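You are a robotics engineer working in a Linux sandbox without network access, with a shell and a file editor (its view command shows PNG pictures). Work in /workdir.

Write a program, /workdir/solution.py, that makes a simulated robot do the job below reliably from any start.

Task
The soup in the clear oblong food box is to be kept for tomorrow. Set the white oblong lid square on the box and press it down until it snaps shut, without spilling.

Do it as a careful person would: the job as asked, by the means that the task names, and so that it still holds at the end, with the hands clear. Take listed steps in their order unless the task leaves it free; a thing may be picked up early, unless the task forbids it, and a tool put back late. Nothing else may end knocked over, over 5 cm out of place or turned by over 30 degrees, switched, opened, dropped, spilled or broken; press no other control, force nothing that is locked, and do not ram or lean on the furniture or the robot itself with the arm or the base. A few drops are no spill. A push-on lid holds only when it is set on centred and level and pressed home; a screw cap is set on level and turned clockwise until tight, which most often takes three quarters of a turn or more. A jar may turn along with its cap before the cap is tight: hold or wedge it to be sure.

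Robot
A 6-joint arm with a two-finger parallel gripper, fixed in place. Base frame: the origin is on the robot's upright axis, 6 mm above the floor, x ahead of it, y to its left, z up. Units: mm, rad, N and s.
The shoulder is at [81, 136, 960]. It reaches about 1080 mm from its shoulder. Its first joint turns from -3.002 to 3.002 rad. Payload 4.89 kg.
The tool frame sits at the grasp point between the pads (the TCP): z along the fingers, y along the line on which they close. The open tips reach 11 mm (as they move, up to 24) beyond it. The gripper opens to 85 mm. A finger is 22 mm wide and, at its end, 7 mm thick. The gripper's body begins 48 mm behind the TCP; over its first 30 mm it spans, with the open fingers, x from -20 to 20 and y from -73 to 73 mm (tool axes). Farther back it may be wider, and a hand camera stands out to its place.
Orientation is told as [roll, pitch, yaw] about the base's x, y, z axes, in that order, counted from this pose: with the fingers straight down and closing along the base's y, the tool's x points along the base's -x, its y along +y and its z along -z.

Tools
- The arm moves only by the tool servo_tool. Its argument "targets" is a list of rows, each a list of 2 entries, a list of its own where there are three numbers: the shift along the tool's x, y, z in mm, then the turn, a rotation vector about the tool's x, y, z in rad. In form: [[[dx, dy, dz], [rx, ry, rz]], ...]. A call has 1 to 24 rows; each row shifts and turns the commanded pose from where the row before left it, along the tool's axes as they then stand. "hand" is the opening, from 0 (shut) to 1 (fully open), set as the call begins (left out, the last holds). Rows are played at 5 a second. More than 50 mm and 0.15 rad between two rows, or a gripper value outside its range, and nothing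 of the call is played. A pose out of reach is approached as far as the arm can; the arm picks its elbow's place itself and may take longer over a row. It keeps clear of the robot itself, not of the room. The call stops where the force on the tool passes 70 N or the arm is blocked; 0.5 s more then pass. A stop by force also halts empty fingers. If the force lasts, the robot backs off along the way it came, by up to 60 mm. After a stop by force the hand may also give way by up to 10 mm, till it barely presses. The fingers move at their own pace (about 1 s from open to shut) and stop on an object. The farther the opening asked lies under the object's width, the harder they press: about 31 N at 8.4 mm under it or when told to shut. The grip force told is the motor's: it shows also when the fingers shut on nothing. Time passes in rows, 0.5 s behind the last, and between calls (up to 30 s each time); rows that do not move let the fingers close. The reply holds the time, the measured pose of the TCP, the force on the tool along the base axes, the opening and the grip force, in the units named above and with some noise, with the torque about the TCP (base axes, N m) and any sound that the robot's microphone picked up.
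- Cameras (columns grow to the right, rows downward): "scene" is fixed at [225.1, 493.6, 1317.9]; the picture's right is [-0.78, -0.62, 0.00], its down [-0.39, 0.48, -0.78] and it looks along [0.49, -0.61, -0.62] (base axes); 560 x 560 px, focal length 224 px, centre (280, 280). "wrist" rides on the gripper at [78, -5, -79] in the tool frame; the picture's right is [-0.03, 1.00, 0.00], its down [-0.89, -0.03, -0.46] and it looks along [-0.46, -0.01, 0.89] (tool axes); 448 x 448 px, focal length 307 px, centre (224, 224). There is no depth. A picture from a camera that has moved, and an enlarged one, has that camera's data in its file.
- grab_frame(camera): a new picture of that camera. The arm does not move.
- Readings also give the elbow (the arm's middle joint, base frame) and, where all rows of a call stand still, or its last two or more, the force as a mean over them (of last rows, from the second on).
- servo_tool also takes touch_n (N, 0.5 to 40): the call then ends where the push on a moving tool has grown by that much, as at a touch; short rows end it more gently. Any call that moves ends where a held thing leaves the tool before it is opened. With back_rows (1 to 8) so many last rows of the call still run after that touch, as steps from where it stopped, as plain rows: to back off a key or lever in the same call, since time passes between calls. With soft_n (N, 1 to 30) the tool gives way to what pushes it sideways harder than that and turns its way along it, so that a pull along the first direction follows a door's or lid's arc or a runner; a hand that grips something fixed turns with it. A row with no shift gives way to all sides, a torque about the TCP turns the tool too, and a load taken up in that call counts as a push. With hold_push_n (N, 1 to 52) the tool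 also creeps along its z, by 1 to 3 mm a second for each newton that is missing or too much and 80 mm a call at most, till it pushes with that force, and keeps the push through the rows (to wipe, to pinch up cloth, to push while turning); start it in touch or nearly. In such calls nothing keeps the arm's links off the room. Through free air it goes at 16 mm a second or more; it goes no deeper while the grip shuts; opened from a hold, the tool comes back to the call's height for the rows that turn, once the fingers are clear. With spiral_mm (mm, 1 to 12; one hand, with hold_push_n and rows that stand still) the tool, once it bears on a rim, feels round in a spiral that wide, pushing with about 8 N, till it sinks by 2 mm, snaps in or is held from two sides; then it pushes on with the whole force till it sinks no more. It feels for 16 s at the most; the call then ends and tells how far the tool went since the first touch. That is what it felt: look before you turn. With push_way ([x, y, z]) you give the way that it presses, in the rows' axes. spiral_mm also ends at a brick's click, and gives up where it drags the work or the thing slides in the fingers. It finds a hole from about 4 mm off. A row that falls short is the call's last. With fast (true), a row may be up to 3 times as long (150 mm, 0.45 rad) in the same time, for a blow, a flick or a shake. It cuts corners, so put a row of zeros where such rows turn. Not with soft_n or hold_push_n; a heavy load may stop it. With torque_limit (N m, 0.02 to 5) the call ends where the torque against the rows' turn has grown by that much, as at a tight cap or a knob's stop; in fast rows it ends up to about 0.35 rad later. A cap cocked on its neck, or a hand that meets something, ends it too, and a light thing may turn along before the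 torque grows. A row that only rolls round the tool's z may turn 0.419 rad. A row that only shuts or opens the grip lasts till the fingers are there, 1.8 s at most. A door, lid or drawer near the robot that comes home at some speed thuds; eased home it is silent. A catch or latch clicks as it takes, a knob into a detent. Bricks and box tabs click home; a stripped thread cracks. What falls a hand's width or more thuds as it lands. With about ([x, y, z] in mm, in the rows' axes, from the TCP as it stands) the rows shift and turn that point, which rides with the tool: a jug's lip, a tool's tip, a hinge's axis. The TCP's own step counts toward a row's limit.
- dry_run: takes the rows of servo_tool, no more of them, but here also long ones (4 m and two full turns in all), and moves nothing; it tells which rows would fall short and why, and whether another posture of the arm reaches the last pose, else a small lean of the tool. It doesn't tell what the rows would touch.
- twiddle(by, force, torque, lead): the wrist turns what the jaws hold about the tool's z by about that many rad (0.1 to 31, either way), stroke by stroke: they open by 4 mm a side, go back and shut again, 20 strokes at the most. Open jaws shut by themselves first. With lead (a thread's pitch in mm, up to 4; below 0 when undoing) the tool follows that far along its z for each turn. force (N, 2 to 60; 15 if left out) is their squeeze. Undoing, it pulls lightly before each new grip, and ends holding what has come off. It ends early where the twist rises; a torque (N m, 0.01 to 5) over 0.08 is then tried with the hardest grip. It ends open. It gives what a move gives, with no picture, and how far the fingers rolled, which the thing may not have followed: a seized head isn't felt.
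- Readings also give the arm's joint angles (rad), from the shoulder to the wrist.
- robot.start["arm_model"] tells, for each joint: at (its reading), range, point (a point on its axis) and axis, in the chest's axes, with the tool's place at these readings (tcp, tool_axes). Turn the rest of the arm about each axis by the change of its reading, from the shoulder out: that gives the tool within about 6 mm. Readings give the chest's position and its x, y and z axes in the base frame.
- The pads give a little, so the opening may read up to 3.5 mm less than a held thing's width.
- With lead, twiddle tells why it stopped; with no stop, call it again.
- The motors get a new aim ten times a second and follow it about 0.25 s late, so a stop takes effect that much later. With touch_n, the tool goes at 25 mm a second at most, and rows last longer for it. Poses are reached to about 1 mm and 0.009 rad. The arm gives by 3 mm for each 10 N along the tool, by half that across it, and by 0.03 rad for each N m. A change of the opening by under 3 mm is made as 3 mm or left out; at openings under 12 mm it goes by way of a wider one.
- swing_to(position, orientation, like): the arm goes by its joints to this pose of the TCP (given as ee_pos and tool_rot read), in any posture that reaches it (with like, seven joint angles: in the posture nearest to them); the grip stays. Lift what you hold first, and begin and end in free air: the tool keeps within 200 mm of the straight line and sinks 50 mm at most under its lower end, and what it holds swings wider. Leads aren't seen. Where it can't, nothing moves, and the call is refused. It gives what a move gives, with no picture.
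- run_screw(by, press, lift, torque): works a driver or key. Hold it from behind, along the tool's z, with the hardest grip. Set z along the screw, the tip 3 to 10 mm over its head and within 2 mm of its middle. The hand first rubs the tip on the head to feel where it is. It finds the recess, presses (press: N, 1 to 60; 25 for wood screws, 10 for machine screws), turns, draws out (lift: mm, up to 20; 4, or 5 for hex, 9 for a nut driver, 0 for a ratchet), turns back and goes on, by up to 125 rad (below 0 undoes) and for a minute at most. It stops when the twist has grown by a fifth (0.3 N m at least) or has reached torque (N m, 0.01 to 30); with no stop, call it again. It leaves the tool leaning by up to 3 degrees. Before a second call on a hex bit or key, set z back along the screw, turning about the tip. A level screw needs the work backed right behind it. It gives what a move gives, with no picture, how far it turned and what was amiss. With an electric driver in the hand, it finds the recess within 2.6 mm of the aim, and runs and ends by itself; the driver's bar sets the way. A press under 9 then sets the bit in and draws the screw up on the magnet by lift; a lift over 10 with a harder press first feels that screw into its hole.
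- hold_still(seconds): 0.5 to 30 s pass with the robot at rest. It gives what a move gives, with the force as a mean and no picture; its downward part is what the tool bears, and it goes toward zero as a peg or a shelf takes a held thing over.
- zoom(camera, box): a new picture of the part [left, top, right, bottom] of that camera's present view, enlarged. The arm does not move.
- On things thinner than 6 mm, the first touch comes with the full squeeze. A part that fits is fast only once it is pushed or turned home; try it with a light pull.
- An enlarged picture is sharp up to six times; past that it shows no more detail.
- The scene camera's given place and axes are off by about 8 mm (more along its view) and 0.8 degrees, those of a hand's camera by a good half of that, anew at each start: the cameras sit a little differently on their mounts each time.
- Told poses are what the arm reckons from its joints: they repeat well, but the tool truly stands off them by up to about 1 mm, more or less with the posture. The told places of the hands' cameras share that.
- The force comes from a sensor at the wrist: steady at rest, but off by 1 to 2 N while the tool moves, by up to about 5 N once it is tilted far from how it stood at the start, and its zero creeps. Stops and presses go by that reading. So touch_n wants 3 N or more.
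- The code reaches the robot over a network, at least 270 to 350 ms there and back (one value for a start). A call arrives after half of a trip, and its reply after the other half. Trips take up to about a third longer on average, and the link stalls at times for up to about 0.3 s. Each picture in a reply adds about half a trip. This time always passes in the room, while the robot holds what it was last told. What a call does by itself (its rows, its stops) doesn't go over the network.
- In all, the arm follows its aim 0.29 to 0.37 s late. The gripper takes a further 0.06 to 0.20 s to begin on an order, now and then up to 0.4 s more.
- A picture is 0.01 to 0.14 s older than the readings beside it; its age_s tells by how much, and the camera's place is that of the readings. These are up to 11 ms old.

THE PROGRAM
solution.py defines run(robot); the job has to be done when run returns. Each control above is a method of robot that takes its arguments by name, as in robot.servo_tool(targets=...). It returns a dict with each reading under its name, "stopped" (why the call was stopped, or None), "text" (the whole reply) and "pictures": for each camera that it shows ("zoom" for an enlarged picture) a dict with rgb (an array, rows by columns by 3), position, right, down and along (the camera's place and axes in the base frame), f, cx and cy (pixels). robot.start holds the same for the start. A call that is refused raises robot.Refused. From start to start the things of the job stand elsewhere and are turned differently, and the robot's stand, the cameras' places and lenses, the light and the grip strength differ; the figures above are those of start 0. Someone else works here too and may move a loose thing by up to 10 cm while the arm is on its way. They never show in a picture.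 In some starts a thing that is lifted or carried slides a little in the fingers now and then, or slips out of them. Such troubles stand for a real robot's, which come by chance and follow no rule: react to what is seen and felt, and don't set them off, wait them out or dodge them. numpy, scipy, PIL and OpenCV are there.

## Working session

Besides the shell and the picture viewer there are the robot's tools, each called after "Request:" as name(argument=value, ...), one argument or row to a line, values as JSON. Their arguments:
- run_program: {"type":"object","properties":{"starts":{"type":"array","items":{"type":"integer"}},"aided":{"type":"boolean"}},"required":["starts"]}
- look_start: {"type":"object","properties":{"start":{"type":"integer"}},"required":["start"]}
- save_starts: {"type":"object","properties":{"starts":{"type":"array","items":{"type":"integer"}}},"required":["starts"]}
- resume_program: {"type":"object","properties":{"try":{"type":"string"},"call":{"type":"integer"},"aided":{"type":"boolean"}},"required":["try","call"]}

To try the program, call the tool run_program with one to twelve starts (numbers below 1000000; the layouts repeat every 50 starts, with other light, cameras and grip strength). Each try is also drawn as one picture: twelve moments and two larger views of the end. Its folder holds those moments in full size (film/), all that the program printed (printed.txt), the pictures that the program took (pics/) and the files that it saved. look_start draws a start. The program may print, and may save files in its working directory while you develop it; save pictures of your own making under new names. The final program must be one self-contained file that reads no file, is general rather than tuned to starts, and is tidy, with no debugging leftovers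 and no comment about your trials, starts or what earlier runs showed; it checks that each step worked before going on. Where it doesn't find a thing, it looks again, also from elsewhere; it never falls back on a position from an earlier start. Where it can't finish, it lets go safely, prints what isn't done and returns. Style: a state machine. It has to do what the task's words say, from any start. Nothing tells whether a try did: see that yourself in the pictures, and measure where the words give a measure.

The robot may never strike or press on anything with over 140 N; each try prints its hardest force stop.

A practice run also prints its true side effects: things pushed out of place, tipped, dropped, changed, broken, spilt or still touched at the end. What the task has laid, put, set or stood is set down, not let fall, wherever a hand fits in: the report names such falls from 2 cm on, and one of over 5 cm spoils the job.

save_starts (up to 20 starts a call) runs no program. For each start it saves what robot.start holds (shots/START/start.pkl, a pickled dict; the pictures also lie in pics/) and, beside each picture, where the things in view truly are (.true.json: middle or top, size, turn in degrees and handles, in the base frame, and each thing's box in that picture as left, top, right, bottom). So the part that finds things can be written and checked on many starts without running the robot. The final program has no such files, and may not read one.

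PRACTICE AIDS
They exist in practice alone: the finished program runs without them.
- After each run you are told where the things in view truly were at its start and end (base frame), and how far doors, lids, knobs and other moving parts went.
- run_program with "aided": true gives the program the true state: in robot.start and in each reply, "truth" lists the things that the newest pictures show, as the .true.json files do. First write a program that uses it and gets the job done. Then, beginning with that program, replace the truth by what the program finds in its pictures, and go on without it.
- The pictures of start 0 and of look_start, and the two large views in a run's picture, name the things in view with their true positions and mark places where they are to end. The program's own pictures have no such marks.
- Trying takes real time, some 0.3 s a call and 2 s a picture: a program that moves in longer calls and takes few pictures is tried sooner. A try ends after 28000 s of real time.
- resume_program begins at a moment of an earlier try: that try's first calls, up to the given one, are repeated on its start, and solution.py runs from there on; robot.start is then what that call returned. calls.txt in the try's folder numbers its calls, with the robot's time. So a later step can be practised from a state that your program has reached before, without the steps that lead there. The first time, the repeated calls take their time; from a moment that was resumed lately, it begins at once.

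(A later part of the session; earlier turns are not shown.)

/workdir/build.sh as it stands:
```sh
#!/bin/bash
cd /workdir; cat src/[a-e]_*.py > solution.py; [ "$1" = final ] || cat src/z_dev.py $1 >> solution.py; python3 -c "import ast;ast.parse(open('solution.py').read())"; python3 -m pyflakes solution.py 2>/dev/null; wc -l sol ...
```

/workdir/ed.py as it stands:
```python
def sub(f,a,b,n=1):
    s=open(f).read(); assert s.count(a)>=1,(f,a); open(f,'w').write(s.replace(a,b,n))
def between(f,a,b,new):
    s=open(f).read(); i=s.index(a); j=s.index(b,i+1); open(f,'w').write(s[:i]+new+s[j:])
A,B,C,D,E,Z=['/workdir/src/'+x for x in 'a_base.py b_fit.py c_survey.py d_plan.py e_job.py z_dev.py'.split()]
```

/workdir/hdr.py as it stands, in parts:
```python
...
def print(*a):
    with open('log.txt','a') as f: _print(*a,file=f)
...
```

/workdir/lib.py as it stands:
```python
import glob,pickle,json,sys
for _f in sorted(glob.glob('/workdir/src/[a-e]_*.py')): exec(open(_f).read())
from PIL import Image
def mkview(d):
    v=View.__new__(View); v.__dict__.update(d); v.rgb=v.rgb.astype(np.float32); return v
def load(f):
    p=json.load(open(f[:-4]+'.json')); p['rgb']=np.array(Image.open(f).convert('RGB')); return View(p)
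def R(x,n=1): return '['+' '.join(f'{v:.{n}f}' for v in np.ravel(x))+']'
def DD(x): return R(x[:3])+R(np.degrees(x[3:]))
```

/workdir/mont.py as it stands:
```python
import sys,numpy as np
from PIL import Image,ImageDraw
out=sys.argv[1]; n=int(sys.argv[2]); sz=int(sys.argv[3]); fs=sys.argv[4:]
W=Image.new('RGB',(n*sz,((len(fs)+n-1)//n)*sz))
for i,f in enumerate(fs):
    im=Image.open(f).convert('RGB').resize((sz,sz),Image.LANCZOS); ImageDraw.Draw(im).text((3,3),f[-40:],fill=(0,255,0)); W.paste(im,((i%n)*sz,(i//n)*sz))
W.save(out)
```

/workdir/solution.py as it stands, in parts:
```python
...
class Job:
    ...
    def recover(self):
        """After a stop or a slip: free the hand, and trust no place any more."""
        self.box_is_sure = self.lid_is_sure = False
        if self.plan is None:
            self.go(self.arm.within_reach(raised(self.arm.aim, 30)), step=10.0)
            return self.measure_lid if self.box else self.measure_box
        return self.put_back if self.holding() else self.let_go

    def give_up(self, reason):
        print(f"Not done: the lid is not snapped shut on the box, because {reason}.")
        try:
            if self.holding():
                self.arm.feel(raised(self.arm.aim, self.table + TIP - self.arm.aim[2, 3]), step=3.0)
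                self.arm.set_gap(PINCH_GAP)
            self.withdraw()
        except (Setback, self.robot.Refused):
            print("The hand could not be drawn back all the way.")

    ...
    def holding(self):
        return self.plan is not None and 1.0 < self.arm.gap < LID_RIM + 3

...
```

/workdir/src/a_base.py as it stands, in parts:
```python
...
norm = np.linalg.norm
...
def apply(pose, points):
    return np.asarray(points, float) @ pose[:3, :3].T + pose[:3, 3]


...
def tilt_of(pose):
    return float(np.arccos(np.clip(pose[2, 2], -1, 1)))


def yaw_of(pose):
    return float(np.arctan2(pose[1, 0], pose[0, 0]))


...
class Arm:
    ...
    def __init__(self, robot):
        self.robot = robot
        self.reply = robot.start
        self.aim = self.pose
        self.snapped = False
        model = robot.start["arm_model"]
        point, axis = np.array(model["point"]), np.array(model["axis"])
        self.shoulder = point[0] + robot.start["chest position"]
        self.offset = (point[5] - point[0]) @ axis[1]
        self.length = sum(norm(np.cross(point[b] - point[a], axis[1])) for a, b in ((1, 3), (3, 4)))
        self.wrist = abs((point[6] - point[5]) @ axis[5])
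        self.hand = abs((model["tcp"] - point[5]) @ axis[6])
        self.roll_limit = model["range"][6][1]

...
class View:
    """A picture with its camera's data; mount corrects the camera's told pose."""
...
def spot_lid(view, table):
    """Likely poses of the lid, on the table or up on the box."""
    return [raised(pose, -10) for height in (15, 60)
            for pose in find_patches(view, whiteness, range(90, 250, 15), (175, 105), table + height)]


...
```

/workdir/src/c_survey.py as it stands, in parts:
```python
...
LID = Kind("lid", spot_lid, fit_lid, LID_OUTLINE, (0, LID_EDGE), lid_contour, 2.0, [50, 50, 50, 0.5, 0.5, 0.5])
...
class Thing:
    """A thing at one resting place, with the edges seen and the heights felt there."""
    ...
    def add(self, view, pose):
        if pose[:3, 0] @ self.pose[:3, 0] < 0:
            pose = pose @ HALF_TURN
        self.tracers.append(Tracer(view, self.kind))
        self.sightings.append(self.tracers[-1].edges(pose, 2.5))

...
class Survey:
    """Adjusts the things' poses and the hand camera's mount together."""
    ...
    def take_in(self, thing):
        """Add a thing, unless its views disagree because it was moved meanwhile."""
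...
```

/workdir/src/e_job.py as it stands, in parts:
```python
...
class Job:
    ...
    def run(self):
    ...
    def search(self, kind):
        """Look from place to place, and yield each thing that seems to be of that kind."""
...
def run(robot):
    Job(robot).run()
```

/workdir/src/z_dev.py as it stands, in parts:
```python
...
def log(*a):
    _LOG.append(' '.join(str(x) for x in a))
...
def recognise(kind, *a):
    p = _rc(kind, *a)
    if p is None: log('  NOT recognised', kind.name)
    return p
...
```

```bash
cd /workdir && for r in runs/032*; do echo "== $r"; grep -E "SHOVED|_unmoved|^(recover|give_up|finish|fetch|put_back|end|set_on)|snap|Trace" $r/log.txt | cut -c1-60 | tr -s ' ' | tr '\n' '|'; echo; done
```

```text
== runs/032_start101
SHOVED lid 31| lid_unmoved False 0.13|recover #26 t=63.9| lid_unmoved True 0.97|SHOVED lid 45| box_unmoved False True 0| box_unmoved True True 0| lid_unmoved False 0.0| lid_unmoved True 0.97|SHOVED box 42| box_unmoved False True 1| box_unmoved True True 1| lid_unmoved True 1.0|recover #94 t=224.0| lid_unmoved True 0.98| box_unmoved False True 1| box_unmoved True True 1| lid_unmoved True 1.0|recover #127 t=295.0| lid_unmoved True 0.99| box_unmoved False True 1| box_unmoved True True 1| lid_unmoved True 1.0| box_unmoved True True 1|set_on #163 t=368.9|SHOVED lid 43| lid_unmoved False 0.0|recover #189 t=433.0| lid_unmoved True 1.0| #214 STOP None ['heard: snap'] [-12.4 -0.5 43.3]|finish #224 t=507.3|end 225 512.3|
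== runs/032_start106
SHOVED lid 21| lid_unmoved False 0.17|recover #26 t=64.8| lid_unmoved True 0.97|SHOVED lid 17| box_unmoved False True 0| box_unmoved True True 0| lid_unmoved False 0.1| lid_unmoved True 0.97|SHOVED box 23| box_unmoved True True 0| lid_unmoved True 1.0| box_unmoved True True 0|set_on #86 t=206.7|put_back #91 t=218.0| lid_unmoved True 1.0| box_unmoved False True 0| box_unmoved True True 0| lid_unmoved True 0.99|recover #127 t=301.2| lid_unmoved True 0.96| box_unmoved False True 0| box_unmoved True True 0| lid_unmoved True 0.97|recover #159 t=368.0| lid_unmoved True 0.94| box_unmoved False True 0| box_unmoved True True 0| lid_unmoved True 0.94|recover #191 t=436.3| lid_unmoved True 0.98| box_unmoved False True 0| box_unmoved True True 0| lid_unmoved True 0.99|recover #223 t=504.0| lid_unmoved True 0.98| box_unmoved False True 0| box_unmoved True True 0| lid_unmoved True 0.94|recover #255 t=572.7| lid_unmoved True 0.97| box_unmoved False True 0| box_unmoved True True 0| lid_unmoved True 0.99| box_unmoved True True 0|set_on #290 t=645.0|SHOVED lid 26| lid_unmoved False 0.0|recover #316 t=709.6| lid_unmoved True 0.99| #331 STOP None ['heard: snap'] [0.4 -0.2 10.6]|finish #341 t=765.0|end 342 770.3|
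== runs/032_start109
SHOVED lid 34| lid_unmoved False 0.0|recover #26 t=66.9| lid_unmoved True 0.99|SHOVED lid 44| box_unmoved False True 0| box_unmoved True True 0| lid_unmoved False 0.0| lid_unmoved True 1.0|SHOVED box 22| box_unmoved False True 1| box_unmoved True True 1| lid_unmoved True 1.0| box_unmoved False True 2|put_back #97 t=234.5| lid_unmoved True 1.0| box_unmoved False True 2| box_unmoved True True 2| lid_unmoved True 0.98| box_unmoved True True 2|set_on #136 t=321.7|SHOVED lid 32| lid_unmoved False 0.0|recover #162 t=391.5| lid_unmoved True 1.0| #185 STOP None ['heard: snap'] [-8.0 1.2 36.1]|finish #195 t=464.4|end 196 470.1|
== runs/032_start113
SHOVED lid 45| lid_unmoved False 0.0|recover #26 t=65.9| lid_unmoved True 1.0|SHOVED lid 17| box_unmoved False True 0| box_unmoved True True 0| lid_unmoved False 0.11| lid_unmoved True 0.99|SHOVED box 31| box_unmoved True True 0| lid_unmoved True 1.0| box_unmoved True True 0|set_on #86 t=201.2|fetch #105 t=242.4| lid_unmoved True 0.99|put_back #114 t=261.6| lid_unmoved True 1.0| box_unmoved False True 0| box_unmoved True False 0| lid_unmoved True 0.96| box_unmoved True False 0|set_on #151 t=342.6|SHOVED lid 29| lid_unmoved False 0.17|recover #177 t=406.8| lid_unmoved True 1.0| #193 STOP None ['heard: snap'] [-2.0 0.3 11.8]|finish #203 t=462.6|end 204 467.8|
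== runs/032_start117
SHOVED lid 33| lid_unmoved False 0.15|recover #26 t=65.5| lid_unmoved True 1.0|SHOVED lid 39| box_unmoved False False 0| box_unmoved True False 0| lid_unmoved False 0.0| lid_unmoved True 1.0|SHOVED box 16| box_unmoved True False 0| lid_unmoved True 0.98| box_unmoved True False 0|set_on #83 t=208.3|put_back #88 t=218.9| lid_unmoved True 1.0| box_unmoved False False 0| box_unmoved True True 0| lid_unmoved True 0.97|recover #124 t=302.6| lid_unmoved True 1.0| box_unmoved False True 0| box_unmoved True True 0| lid_unmoved True 1.0|recover #157 t=376.5| lid_unmoved True 1.0| box_unmoved False True 0| box_unmoved True True 0| lid_unmoved True 0.99| box_unmoved True True 0|set_on #193 t=454.8|SHOVED lid 28| lid_unmoved False 0.0|recover #219 t=519.2| lid_unmoved True 1.0| #237 STOP None ['heard: snap'] [-3.8 -0.1 20.2]|finish #247 t=579.8|end 248 584.6|
== runs/032_start121
SHOVED lid 27| lid_unmoved False 0.09|recover #26 t=63.8| lid_unmoved True 1.0|SHOVED lid 42| box_unmoved False True 0| box_unmoved True True 0| lid_unmoved False 0.0| lid_unmoved True 1.0|SHOVED box 35| box_unmoved True True 0| lid_unmoved True 1.0| box_unmoved True True 0|set_on #85 t=202.4|recover #98 t=226.6|fetch #108 t=246.5| lid_unmoved True 1.0|put_back #116 t=263.9|recover #118 t=268.9| lid_unmoved True 1.0| box_unmoved False True 0| box_unmoved True True 0| lid_unmoved True 1.0| box_unmoved True True 0|set_on #153 t=337.5|SHOVED lid 34| lid_unmoved False 0.0|recover #179 t=400.4| lid_unmoved True 1.0| #204 STOP None ['heard: snap'] [-4.9 0.3 40.0]|finish #214 t=473.4|end 215 478.1|
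```

```bash
cd /workdir && cat > t15.py <<'EOF'
from lib import *
import re,os
seen={}
for r in sorted(glob.glob('runs/*_start*')):
    if not os.path.exists(r+'/log.txt'): continue
    s=int(r.split('start')[1]); L=open(r+'/log.txt').read()
    for k in ('lid','box'):
        m=re.search(r'take_in \w+ '+k+r' \[(-?\d+) (-?\d+) (\d+)\] tilt',L)
        if m: seen.setdefault((s%50,k),[]).append((r[5:8],s,int(m[1]),int(m[2])))
for s in range(30):
    st=pickle.load(open(f'shots/{s}/start.pkl','rb'))
    T={t['name']:t for f in glob.glob(f'shots/{s}/pics/*.true.json') for t in json.load(open(f))['things']}
    b=T['food box']['centre']; l=spot_lid(View(st['pictures']['scene']),b[2]-30)[0][:2,3]
    print(s,'lid',[(x[1],int(norm(np.array(x[2:])-l))) for x in seen.get((s,'lid'),[])],'box',[int(norm(np.array(x[2:])-b[:2])) for x in seen.get((s,'box'),[])])
EOF
python3 t15.py; grep -n -A22 "set_on #86" runs/032_start113/log.txt | cut -c1-170; grep -n -A26 "set_on #85" runs/032_start121/log.txt | cut -c1-170
```

```text
0 lid [(0, 15), (0, 15), (0, 15), (0, 15), (0, 15), (0, 15), (0, 15), (0, 15)] box [0, 0, 0, 0, 0, 0, 0, 0]
1 lid [(1, 22), (101, 22)] box [0, 0]
2 lid [(2, 21), (2, 21)] box [0, 0]
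3 lid [(3, 42), (3, 42), (3, 42), (53, 42)] box [0, 0, 0, 0]
4 lid [(4, 25), (4, 25), (54, 26)] box [0, 0, 0]
5 lid [(5, 19), (55, 18)] box [0, 0]
6 lid [(6, 5), (106, 5)] box [0, 0]
7 lid [(7, 9), (57, 8)] box [0, 0]
8 lid [(8, 15), (58, 16)] box [0, 0]
9 lid [(9, 25), (109, 26)] box [0, 0]
10 lid [(10, 46), (10, 46), (10, 46), (10, 46), (10, 46), (10, 46), (10, 46), (60, 48)] box [0, 0, 0, 0, 0, 0, 0, 0, 0]
11 lid [(11, 26)] box [0]
12 lid [(12, 32), (62, 32), (62, 32), (62, 139), (62, 139), (62, 139)] box [0, 0, 0, 1, 1, 1]
13 lid [(13, 13), (113, 11)] box [0, 0]
14 lid [(14, 57), (64, 57)] box [0, 0]
15 lid [(15, 41)] box [0]
16 lid [(16, 32), (16, 32), (16, 32)] box [0, 0, 0]
17 lid [(17, 28), (117, 28)] box [0, 0]
18 lid [(18, 23), (18, 23), (18, 23), (18, 23)] box [0, 0, 0, 0]
19 lid [(19, 32), (19, 32), (19, 32)] box [0, 0, 0]
20 lid [(20, 15)] box [0]
21 lid [(21, 14), (121, 13)] box [0, 0]
22 lid [(22, 30)] box [0]
23 lid [(23, 64)] box [0]
24 lid [(24, 40)] box [0]
25 lid [(25, 12)] box [0]
26 lid [(26, 25)] box [0]
27 lid [(27, 11), (27, 11), (27, 11)] box [0, 0, 0]
28 lid [(28, 5), (28, 5)] box [0, 0]
29 lid [(29, 7)] box [0]
93:set_on #86 t=201.2
94-    #87 2 {'touch_n': 3.0} [885.7 92.5 874.9] [0.080 0.007 -1.626] F [-0.2 0.5 -0.4] gap 11.9 58.0
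95-    #88 8 {'touch_n': 3.0} [885.6 92.3 857.0] [0.080 0.007 -1.626] F [-0.1 0.3 0.3] gap 11.9 58.0
96-    #89 6 {'touch_n': 10.0} [885.9 100.6 856.9] [0.080 0.005 -1.629] F [-0.3 -1.5 -0.2] gap 11.9 57.5
97-    #90 7 {'touch_n': 10.0} [875.0 100.5 855.3] [0.262 0.005 -1.627] F [0.0 0.9 -0.5] gap 11.9 57.3
98-    #91 4 {'touch_n': 3.0} [874.5 100.6 849.5] [0.260 0.005 -1.627] F [0.2 0.8 0.1] gap 11.9 57.8
99-    #92 6 {'touch_n': 10.0} [882.6 100.6 848.9] [0.260 0.005 -1.627] F [-0.2 0.8 -0.2] gap 11.9 58.4
100-    #93 3 {'touch_n': 10.0} [885.7 100.1 848.5] [0.177 0.009 -1.626] F [-0.1 0.8 0.2] gap 11.9 58.1
101-    #94 3 {'touch_n': 10.0} [889.2 99.6 849.8] [0.093 0.005 -1.629] F [0.5 -0.2 2.1] gap 11.9 57.1
102-    #95 7 {'touch_n': 3.0} [889.2 99.3 843.3] [0.098 0.005 -1.626] F [0.1 -0.4 1.4] gap 11.9 57.7
103-  #95 STOP stopped in row 7: the force on the tool changed by as much as was aske [] [0.1 -0.4 1.4]
104-  set at [-2.1 4.3 -8.6][0.9 0.0 0.0]
105-let_go #95 t=219.9
106-    #96 2 {'hand': 0.28} [889.2 99.3 843.3] [0.098 0.005 -1.626] F [-0.1 0.2 0.6] gap 23.4 0.0
107-    #97 4 {} [889.2 99.4 873.5] [0.098 0.005 -1.626] F [0.2 0.5 -0.6] gap 23.4 0.0
108-measure_lid #97 t=223.3
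109-    #98 16 {'hand': 1.0} [942.2 99.0 974.4] [-0.002 -0.058 0.113] F [-0.4 0.0 0.0] gap 85.0 0.1
110-    #100 16 {'hand': 1.0} [940.6 141.0 947.8] [-0.045 0.014 2.010] F [0.0 0.5 -0.2] gap 85.0 0.0
111-    #102 16 {'hand': 1.0} [955.2 130.0 944.4] [0.000 -0.094 0.108] F [0.0 0.9 0.3] gap 85.0 0.1
112-    #104 17 {'hand': 1.0} [898.7 69.8 947.1] [0.002 -0.003 -1.792] F [0.3 0.6 -0.2] gap 85.0 0.0
113-  take_in True lid [933 97 820] tilt 15 err [0.1 0.0 -0.4] -0.4 slope [0.001 -0.258] sup [1.00 0.99 1.00 0.99] M [5.3 -2.9 3.5][-0.3 -0.2 -0.1]
114-fetch #105 t=242.4
115-  plan (-1, '[0.0 -43.0 11.7]', '[0.00 0.08]', 45, 79, -2.7) 0.0s
92:set_on #85 t=202.4
93-    #86 2 {'touch_n': 3.0} [902.1 260.9 881.9] [-0.080 0.000 0.398] F [0.4 -0.4 -1.2] gap 12.0 48.6
94-    #87 8 {'touch_n': 3.0} [902.1 260.8 864.0] [-0.080 0.000 0.398] F [0.3 0.0 -0.5] gap 12.0 49.2
95-    #88 6 {'touch_n': 10.0} [894.5 258.1 864.2] [-0.071 -0.002 0.398] F [0.2 -0.3 -1.1] gap 12.0 48.8
96-    #89 7 {'touch_n': 10.0} [890.9 268.1 862.3] [-0.255 0.000 0.396] F [0.7 0.1 -0.6] gap 12.0 49.0
97-    #90 4 {'touch_n': 3.0} [890.7 268.9 856.7] [-0.255 0.000 0.396] F [0.4 0.5 -0.3] gap 12.0 49.1
98-    #91 6 {'touch_n': 10.0} [893.7 260.8 857.9] [-0.255 0.000 0.396] F [0.5 0.1 -0.4] gap 12.0 49.2
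99-    #92 3 {'touch_n': 10.0} [894.7 257.5 856.7] [-0.169 -0.002 0.396] F [0.0 0.4 -0.4] gap 12.0 49.0
100-    #93 3 {'touch_n': 10.0} [895.6 254.5 860.3] [-0.084 -0.009 0.398] F [-0.1 0.6 4.0] gap 12.0 49.0
101-    #94 7 {'touch_n': 3.0} [895.8 254.1 858.5] [-0.080 -0.009 0.396] F [0.5 0.4 -0.4] gap 12.0 48.8
102-  #94 STOP stopped in row 3: the force on the tool changed by as much as was aske [] [0.5 0.4 -0.4]
103-    #95 6 {} [895.3 254.2 883.8] [-0.078 0.000 0.398] F [0.5 0.2 -1.0] gap 12.0 49.0
104-  grip change [-0.1 -0.9 2.0][-2.4 0.2 -0.0] share 0.98 gap 12.0 49.0 [912 213 858] tilt 3 err [0.0 -1.0 0.5] -0.3 slope [-0.005 -0.043]
105-    #97 2 {'touch_n': 3.0} [899.5 255.5 884.2] [-0.029 -0.003 0.407] F [0.6 -0.1 -0.4] gap 12.0 48.5
106-    #98 8 {'touch_n': 3.0} [900.2 255.8 864.3] [-0.031 -0.004 0.407] F [0.2 -0.3 -0.3] gap 0.0 39.5
107-  #98 STOP stopped in row 8: the held thing left the tool; the commanded pose is  [] [0.2 -0.3 -0.3]
108-recover #98 t=226.6
109-let_go #98 t=226.6
110-    #99 2 {'hand': 0.28} [900.1 255.8 864.4] [-0.031 -0.004 0.407] F [0.1 -0.7 -0.3] gap 24.0 0.0
111-    #100 4 {} [899.9 255.7 894.2] [-0.031 -0.004 0.407] F [-0.1 -0.4 -0.4] gap 24.0 0.0
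112-measure_lid #100 t=230.1
113-    #101 5 {'hand': 1.0} [922.0 216.3 982.8] [0.002 -0.068 0.243] F [0.3 0.0 -0.5] gap 85.2 0.0
114-    #103 16 {'hand': 1.0} [910.9 273.3 936.3] [-0.040 0.016 2.159] F [0.5 0.1 -0.1] gap 85.2 0.1
115-    #105 16 {'hand': 1.0} [926.0 264.2 932.9] [-0.002 -0.079 0.264] F [0.2 -0.3 -0.5] gap 85.2 0.1
116-    #107 17 {'hand': 1.0} [878.0 195.5 936.3] [0.002 -0.002 -1.633] F [0.0 -0.4 -0.2] gap 85.2 0.1
117-  take_in True lid [908 235 807] tilt 48 err [0.2 -0.9 0.8] -0.1 slope [-0.004 -0.730] sup [0.94 0.67 0.85 0.95] M [-3.4 -1.9 5.1][-0.1 -0.1 -0.2]
118-fetch #108 t=246.5
```

```bash
cd /workdir && cat > /tmp/e.py <<'EOF'
from ed import *
sub(E,'''        return self.put_back if self.holding() else self.let_go
''','''        if self.holding():
            return self.put_back
        print("The lid is not in the fingers; looking for it again.")
        return self.let_go
''')
EOF
PYTHONPATH=. python3 /tmp/e.py && ./build.sh final && awk 'length>120' solution.py; grep -n "open(\|pickle\|truth\|_DEV\|log(" solution.py; tail -5 solution.py; cp solution.py final_v1.py
```

```text
1101 solution.py
302:            ratio = np.log(np.maximum(np.sort(sides)[::-1], 1) * cell / size)
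                     for rest in np.linspace(1, 0, count + 1)[1:]], settle=2)


def run(robot):
    Job(robot).run()
```

Request:
run_program(
  starts=[30,31,32,33,34,35,36,37,38,39],
)

```text
start 30: the program ran to its end; ended at 157 s after 70 calls; force stops 0; side effects: none; picture: runs/033_start30/film.png
truly, at the start (base frame, mm): food box middle [849.0, 275.0, 784.0], turned -164.0 degrees
truly, at the end (base frame, mm): food box middle [845.0, 279.0, 784.0], turned -164.0 degrees
The lid is on the box and has snapped shut.

start 31: the program ran to its end; ended at 152 s after 72 calls; force stops 0; side effects: none; picture: runs/033_start31/film.png
truly, at the start (base frame, mm): food box middle [904.0, 106.0, 786.0], turned 10.0 degrees
truly, at the end (base frame, mm): food box middle [901.0, 110.0, 786.0], turned 10.0 degrees
The lid is on the box and has snapped shut.

start 32: the program ran to its end; ended at 178 s after 80 calls; force stops 0; side effects: none; picture: runs/033_start32/film.png
truly, at the start (base frame, mm): food box middle [921.0, 128.0, 794.0], turned -75.0 degrees
truly, at the end (base frame, mm): food box middle [924.0, 131.0, 794.0], turned -75.0 degrees
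The lid is on the box and has snapped shut.

start 33: the program ran to its end; ended at 166 s after 73 calls; force stops 0; side effects: none; picture: runs/033_start33/film.png
truly, at the start (base frame, mm): food box middle [860.0, 188.0, 785.0], turned -118.0 degrees
truly, at the end (base frame, mm): food box middle [864.0, 188.0, 786.0], turned -118.0 degrees
The lid is on the box and has snapped shut.

start 34: the program ran to its end; ended at 218 s after 105 calls; force stops 0; side effects: none; picture: runs/033_start34/film.png
truly, at the start (base frame, mm): food box middle [864.0, 190.0, 791.0], turned -17.0 degrees
truly, at the end (base frame, mm): food box middle [863.0, 194.0, 791.0], turned -17.0 degrees
The lid is not in the fingers; looking for it again.
The lid is on the box and has snapped shut.

start 35: the program ran to its end; ended at 159 s after 72 calls; force stops 0; side effects: none; picture: runs/033_start35/film.png
truly, at the start (base frame, mm): food box middle [888.0, 255.0, 793.0], turned 59.0 degrees
truly, at the end (base frame, mm): food box middle [893.0, 255.0, 793.0], turned 58.0 degrees
The lid is on the box and has snapped shut.

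start 36: the program ran to its end; ended at 152 s after 71 calls; force stops 0; side effects: none; picture: runs/033_start36/film.png
truly, at the start (base frame, mm): food box middle [864.0, 53.0, 783.0], turned -84.0 degrees
truly, at the end (base frame, mm): food box middle [867.0, 55.0, 783.0], turned -84.0 degrees
The lid is on the box and has snapped shut.

start 37: the program ran to its end; ended at 186 s after 84 calls; force stops 0; side effects: none; picture: runs/033_start37/film.png
truly, at the start (base frame, mm): food box middle [903.0, 124.0, 794.0], turned -162.0 degrees; lid middle [838.0, -247.0, 777.0], turned -129.0 degrees
truly, at the end (base frame, mm): food box middle [906.0, 125.0, 794.0], turned -162.0 degrees
The lid is on the box and has snapped shut.

start 38: the program ran to its end; ended at 165 s after 76 calls; force stops 0; side effects: none; picture: runs/033_start38/film.png
truly, at the start (base frame, mm): food box middle [921.0, 60.0, 782.0], turned -107.0 degrees
truly, at the end (base frame, mm): food box middle [926.0, 61.0, 782.0], turned -108.0 degrees
The lid is on the box and has snapped shut.

start 39: the program ran to its end; ended at 178 s after 78 calls; force stops 0; side effects: none; picture: runs/033_start39/film.png
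truly, at the start (base frame, mm): food box middle [940.0, 347.0, 783.0], turned 106.0 degrees
truly, at the end (base frame, mm): food box middle [943.0, 350.0, 783.0], turned 107.0 degrees
The lid is on the box and has snapped shut.
```

```bash
cd /workdir && ls runs/033_start30 runs/033_start30/film; ls runs/033_start30/pics | tail -8; f=""; for s in 30 31 32 33 34 35 36 37 38 39; do f="$f $(ls runs/033_start$s/pics/*wrist.png | tail -2)"; done; python3 mont.py /tmp/m.png 5 300 $f
```

```text
runs/033_start30:
calls.txt
film
film.png
pics
printed.txt
solution.py

runs/033_start30/film:
00_0s.png
01_6s.png
02_21s.png
03_28s.png
04_38s.png
05_54s.png
06_66s.png
07_88s.png
08_99s.png
09_114s.png
10_142s.png
11_157s.png
084_wrist.json
084_wrist.png
087_wrist.json
087_wrist.png
089_wrist.json
089_wrist.png
092_wrist.json
092_wrist.png
```

View /tmp/m.png

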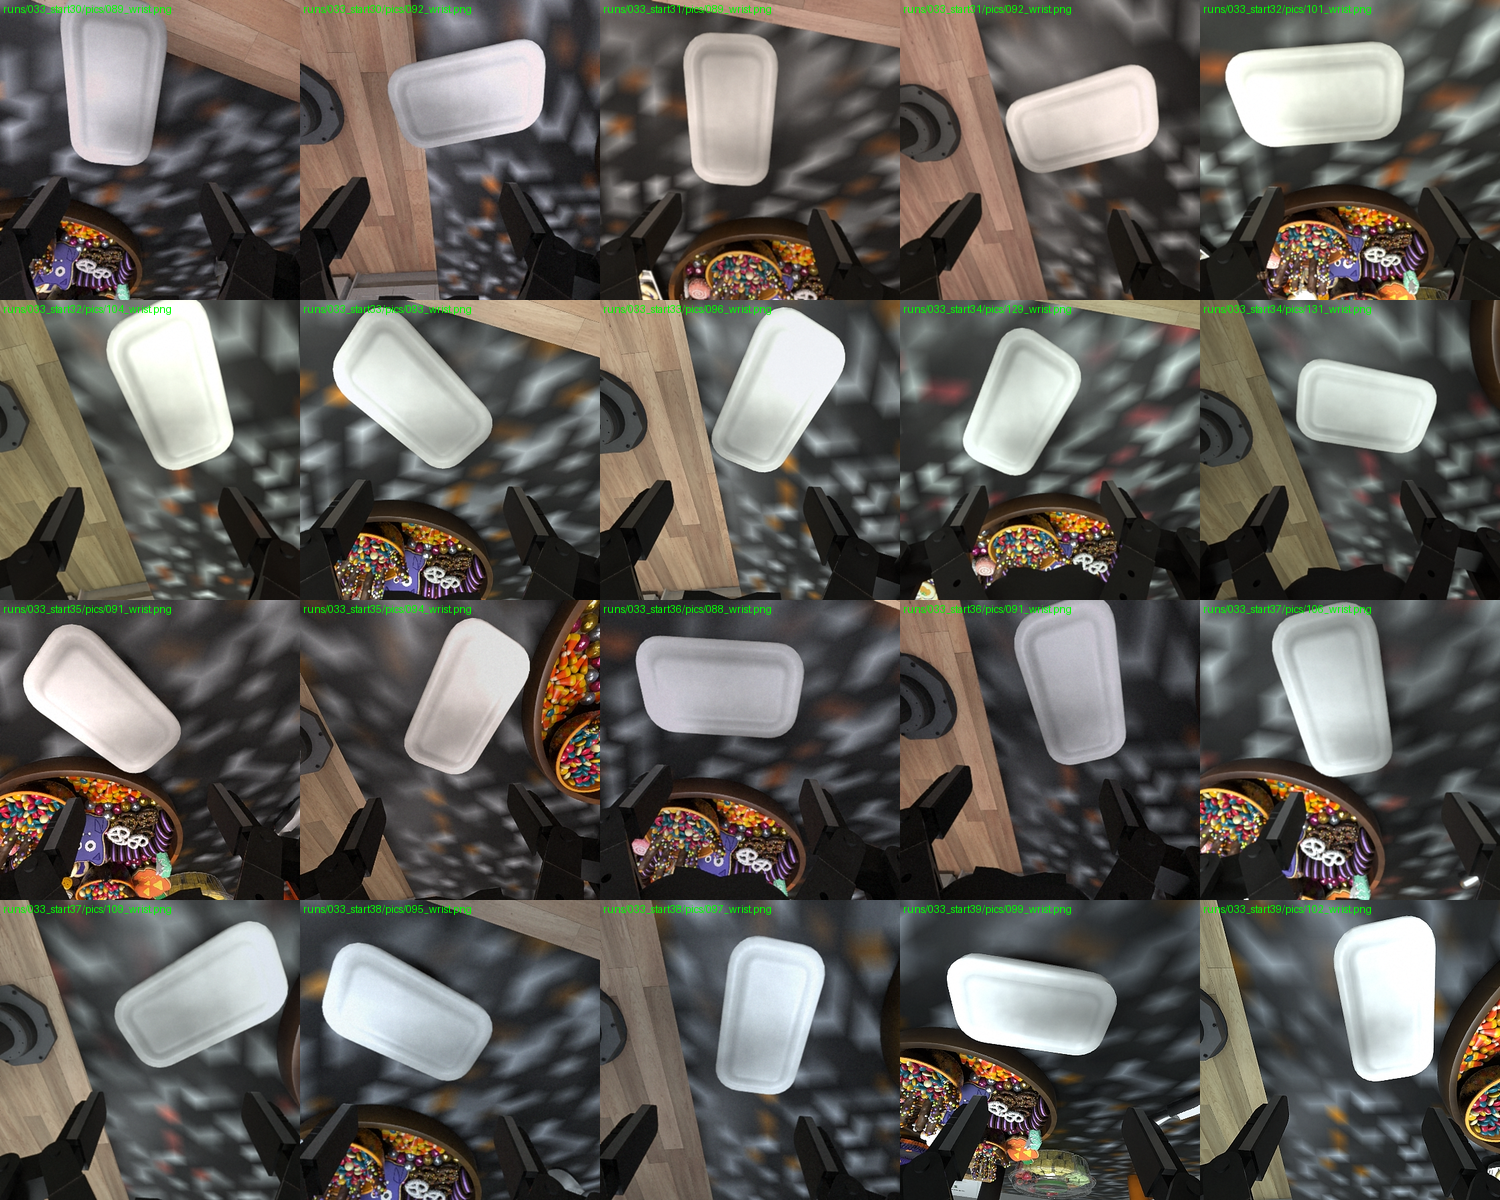

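View /workdir/runs/033_start34/film.png

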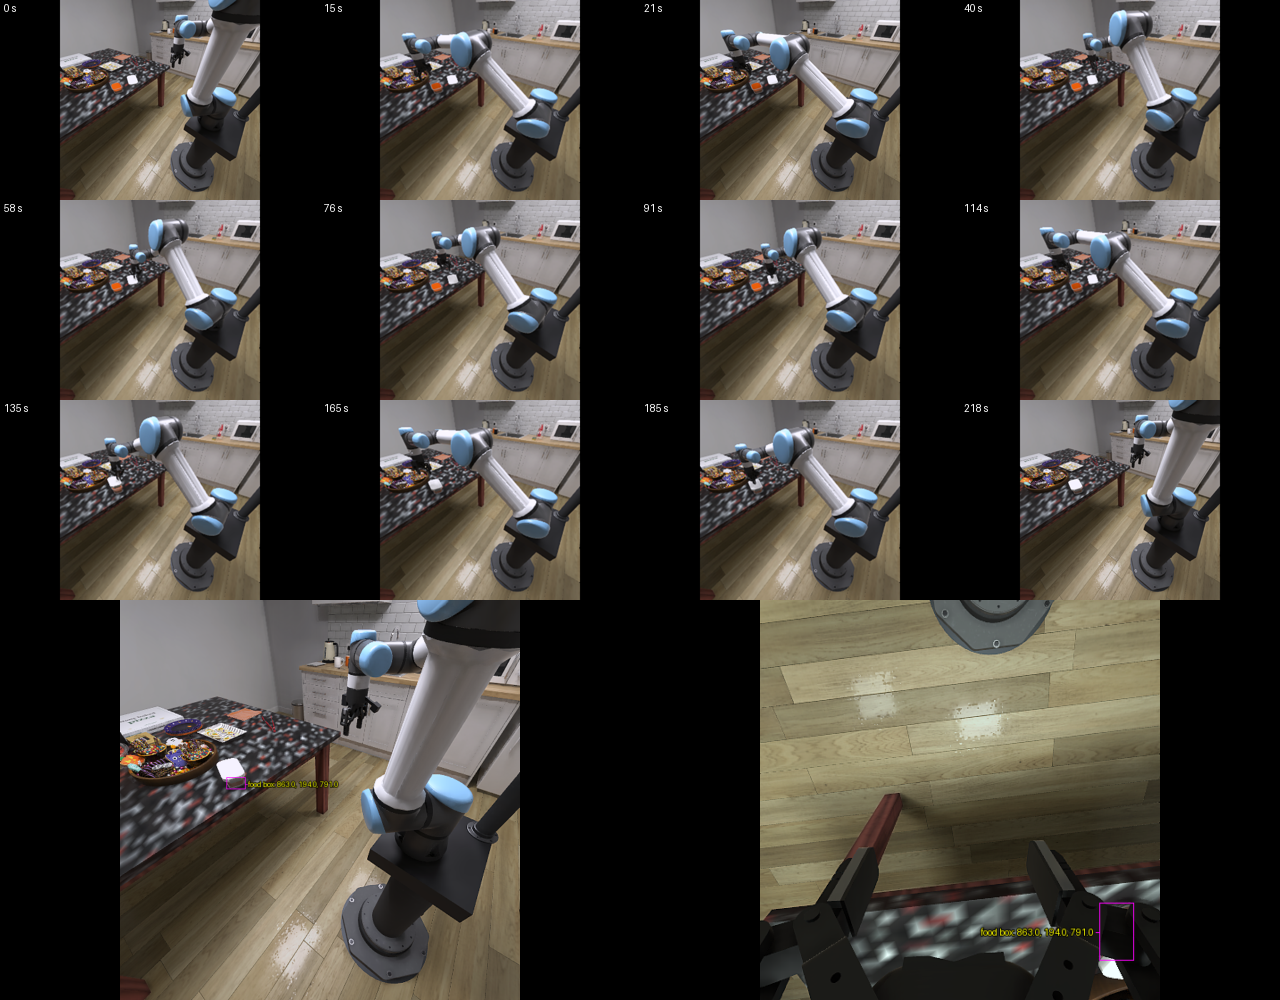

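Request:
run_program(
  starts=[40,41,42,43,44,45,46,47,48,49],
)

```text
start 40: the program ran to its end; ended at 167 s after 76 calls; force stops 0; side effects: none; picture: runs/034_start40/film.png
truly, at the start (base frame, mm): food box middle [941.0, -21.0, 795.0], turned -10.0 degrees
truly, at the end (base frame, mm): food box middle [940.0, -16.0, 795.0], turned -10.0 degrees
The lid is on the box and has snapped shut.

start 41: the program ran to its end; ended at 177 s after 78 calls; force stops 0; side effects: none; picture: runs/034_start41/film.png
truly, at the start (base frame, mm): food box middle [849.0, 268.0, 789.0], turned 79.0 degrees
truly, at the end (base frame, mm): food box middle [854.0, 270.0, 789.0], turned 79.0 degrees
The lid is on the box and has snapped shut.

start 42: the program ran to its end; ended at 164 s after 75 calls; force stops 0; side effects: none; picture: runs/034_start42/film.png
truly, at the start (base frame, mm): food box middle [953.0, 31.0, 782.0], turned -84.0 degrees
truly, at the end (base frame, mm): food box middle [956.0, 33.0, 782.0], turned -84.0 degrees
The lid is on the box and has snapped shut.

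start 43: the program ran to its end; ended at 229 s after 107 calls; force stops 0; side effects: none; picture: runs/034_start43/film.png
truly, at the start (base frame, mm): food box middle [868.0, 191.0, 782.0], turned -21.0 degrees
truly, at the end (base frame, mm): food box middle [868.0, 196.0, 782.0], turned -19.0 degrees
The lid is not in the fingers; looking for it again.
The lid is on the box and has snapped shut.

start 44: the program ran to its end; ended at 180 s after 79 calls; force stops 0; side effects: none; picture: runs/034_start44/film.png
truly, at the start (base frame, mm): food box middle [898.0, 406.0, 786.0], turned 65.0 degrees
truly, at the end (base frame, mm): food box middle [903.0, 406.0, 786.0], turned 64.0 degrees
The lid is on the box and has snapped shut.

start 45: the program ran to its end; ended at 162 s after 75 calls; force stops 0; side effects: none; picture: runs/034_start45/film.png
truly, at the start (base frame, mm): food box middle [868.0, -28.0, 798.0], turned 13.0 degrees
truly, at the end (base frame, mm): food box middle [865.0, -23.0, 798.0], turned 12.0 degrees; lid middle [865.0, -23.0, 827.0], turned 12.0 degrees
The lid is on the box and has snapped shut.

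start 46: the program ran to its end; ended at 252 s after 112 calls; force stops 0; side effects: none; picture: runs/034_start46/film.png
truly, at the start (base frame, mm): food box middle [877.0, 324.0, 793.0], turned 33.0 degrees
truly, at the end (base frame, mm): food box middle [881.0, 322.0, 793.0], turned 33.0 degrees; lid middle [881.0, 322.0, 822.0], turned -147.0 degrees
The lid is not in the fingers; looking for it again.
The lid is on the box and has snapped shut.

start 47: the program ran to its end; ended at 1056 s after 460 calls; force stops 0; side effects: none; picture: runs/034_start47/film.png
truly, at the start (base frame, mm): food box middle [838.0, -15.0, 799.0], turned -90.0 degrees
truly, at the end (base frame, mm): food box middle [849.0, -12.0, 799.0], turned -90.0 degrees; lid middle [849.0, -12.0, 828.0], turned -90.0 degrees
The lid is not in the fingers; looking for it again.
The lid is not in the fingers; looking for it again.
The lid is not in the fingers; looking for it again.
The lid is not in the fingers; looking for it again.
The lid is not in the fingers; looking for it again.
The lid is not in the fingers; looking for it again.
The lid is not in the fingers; looking for it again.
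The lid is not in the fingers; looking for it again.
The lid is not in the fingers; looking for it again.
The lid is not in the fingers; looking for it again.
The lid is not in the fingers; looking for it again.
The lid is on the box and has snapped shut.

start 48: the program ran to its end; ended at 161 s after 74 calls; force stops 0; side effects: none; picture: runs/034_start48/film.png
truly, at the start (base frame, mm): food box middle [776.0, 248.0, 785.0], turned 113.0 degrees
truly, at the end (base frame, mm): food box middle [778.0, 252.0, 785.0], turned 113.0 degrees
The lid is on the box and has snapped shut.

start 49: the program ran to its end; ended at 156 s after 72 calls; force stops 0; side effects: none; picture: runs/034_start49/film.png
truly, at the start (base frame, mm): food box middle [868.0, 12.0, 790.0], turned -147.0 degrees
truly, at the end (base frame, mm): food box middle [872.0, 10.0, 790.0], turned -147.0 degrees; lid middle [872.0, 10.0, 819.0], turned -147.0 degrees
The lid is on the box and has snapped shut.
```

```bash
cd /workdir && cat > t16.py <<'EOF'
from lib import *
T={30:(845,279,784,-164),31:(901,110,786,10),32:(924,131,794,-75),33:(864,188,786,-118),34:(863,194,791,-17),35:(893,255,793,58),36:(867,55,783,-84),37:(906,125,794,-162),38:(926,61,782,-108),39:(943,350,783,107),
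40:(940,-16,795,-10),41:(854,270,789,79),42:(956,33,782,-84),43:(868,196,782,-19),44:(903,406,786,64),45:(865,-23,798,12),46:(881,322,793,33),47:(849,-12,799,-90),48:(778,252,785,113),49:(872,10,790,-147)}
for s,t in T.items():
    r=glob.glob(f'runs/03[34]_start{s}')[0]; th=None
    for f in sorted(glob.glob(r+'/pics/*_wrist.png'))[-4:]:
        v=load(f); p=recognise(LID,v,t[2]-30,None if th is None else th.pose)
        if p is None: continue
        th=th or Thing(LID,p); th.add(v,p)
    S=Survey(); S.take_in(th)
    print(s,len(th.tracers),'lid middle - true box middle',R(apply(th.pose,[0,0,8.3])-t[:3]),'yaw',round((np.degrees(yaw_of(th.pose))-t[3]+90)%180-90,1),'tilt',round(np.degrees(tilt_of(th.pose)),1))
EOF
python3 t16.py; python3 - <<'EOF'
import glob,json,subprocess
fs=sorted(glob.glob('/workdir/runs/034_start47/pics/*_wrist.json'))
sel=[]
for f in fs:
    j=json.load(open(f)); z=j['position'][2]
    if z<990: sel.append(f[:-5].replace('/workdir/','')+'.png')
print(len(fs),len(sel))
subprocess.run(['python3','mont.py','/tmp/m.png','9','190']+sel[:63],cwd='/workdir')
EOF
```

```text
30 4 lid middle - true box middle [0.1 -0.1 31.7] yaw 0.0 tilt 0.3
31 4 lid middle - true box middle [-0.1 -0.7 24.5] yaw -0.2 tilt 0.1
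32 4 lid middle - true box middle [0.1 -0.4 29.0] yaw 0.0 tilt 0.6
33 4 lid middle - true box middle [-0.5 -0.8 25.8] yaw -0.4 tilt 0.2
34 4 lid middle - true box middle [-0.0 -0.2 18.8] yaw 0.2 tilt 0.2
35 4 lid middle - true box middle [0.6 0.3 26.0] yaw 0.2 tilt 0.2
36 4 lid middle - true box middle [0.8 -0.3 24.2] yaw 0.2 tilt 0.2
37 4 lid middle - true box middle [-0.0 -0.0 25.3] yaw 0.2 tilt 0.3
38 4 lid middle - true box middle [-0.3 0.1 22.6] yaw -0.4 tilt 0.2
39 4 lid middle - true box middle [-0.2 -0.1 30.6] yaw -0.5 tilt 0.1
40 4 lid middle - true box middle [-0.1 -0.4 19.2] yaw -0.1 tilt 0.1
41 4 lid middle - true box middle [-0.4 -0.5 27.0] yaw -0.3 tilt 0.2
42 4 lid middle - true box middle [-0.8 -0.6 27.9] yaw 0.1 tilt 0.1
43 4 lid middle - true box middle [-0.9 0.8 27.3] yaw -0.1 tilt 0.1
44 4 lid middle - true box middle [-0.5 -0.6 28.2] yaw 0.4 tilt 0.4
45 4 lid middle - true box middle [0.4 0.3 25.0] yaw 0.5 tilt 0.3
46 4 lid middle - true box middle [-0.3 0.4 24.5] yaw 0.3 tilt 0.5
47 4 lid middle - true box middle [-0.4 -0.2 24.6] yaw 0.2 tilt 0.2
48 4 lid middle - true box middle [-0.1 -0.2 32.1] yaw 0.1 tilt 0.2
49 4 lid middle - true box middle [0.1 0.0 23.2] yaw -0.4 tilt 0.2
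134 65
```

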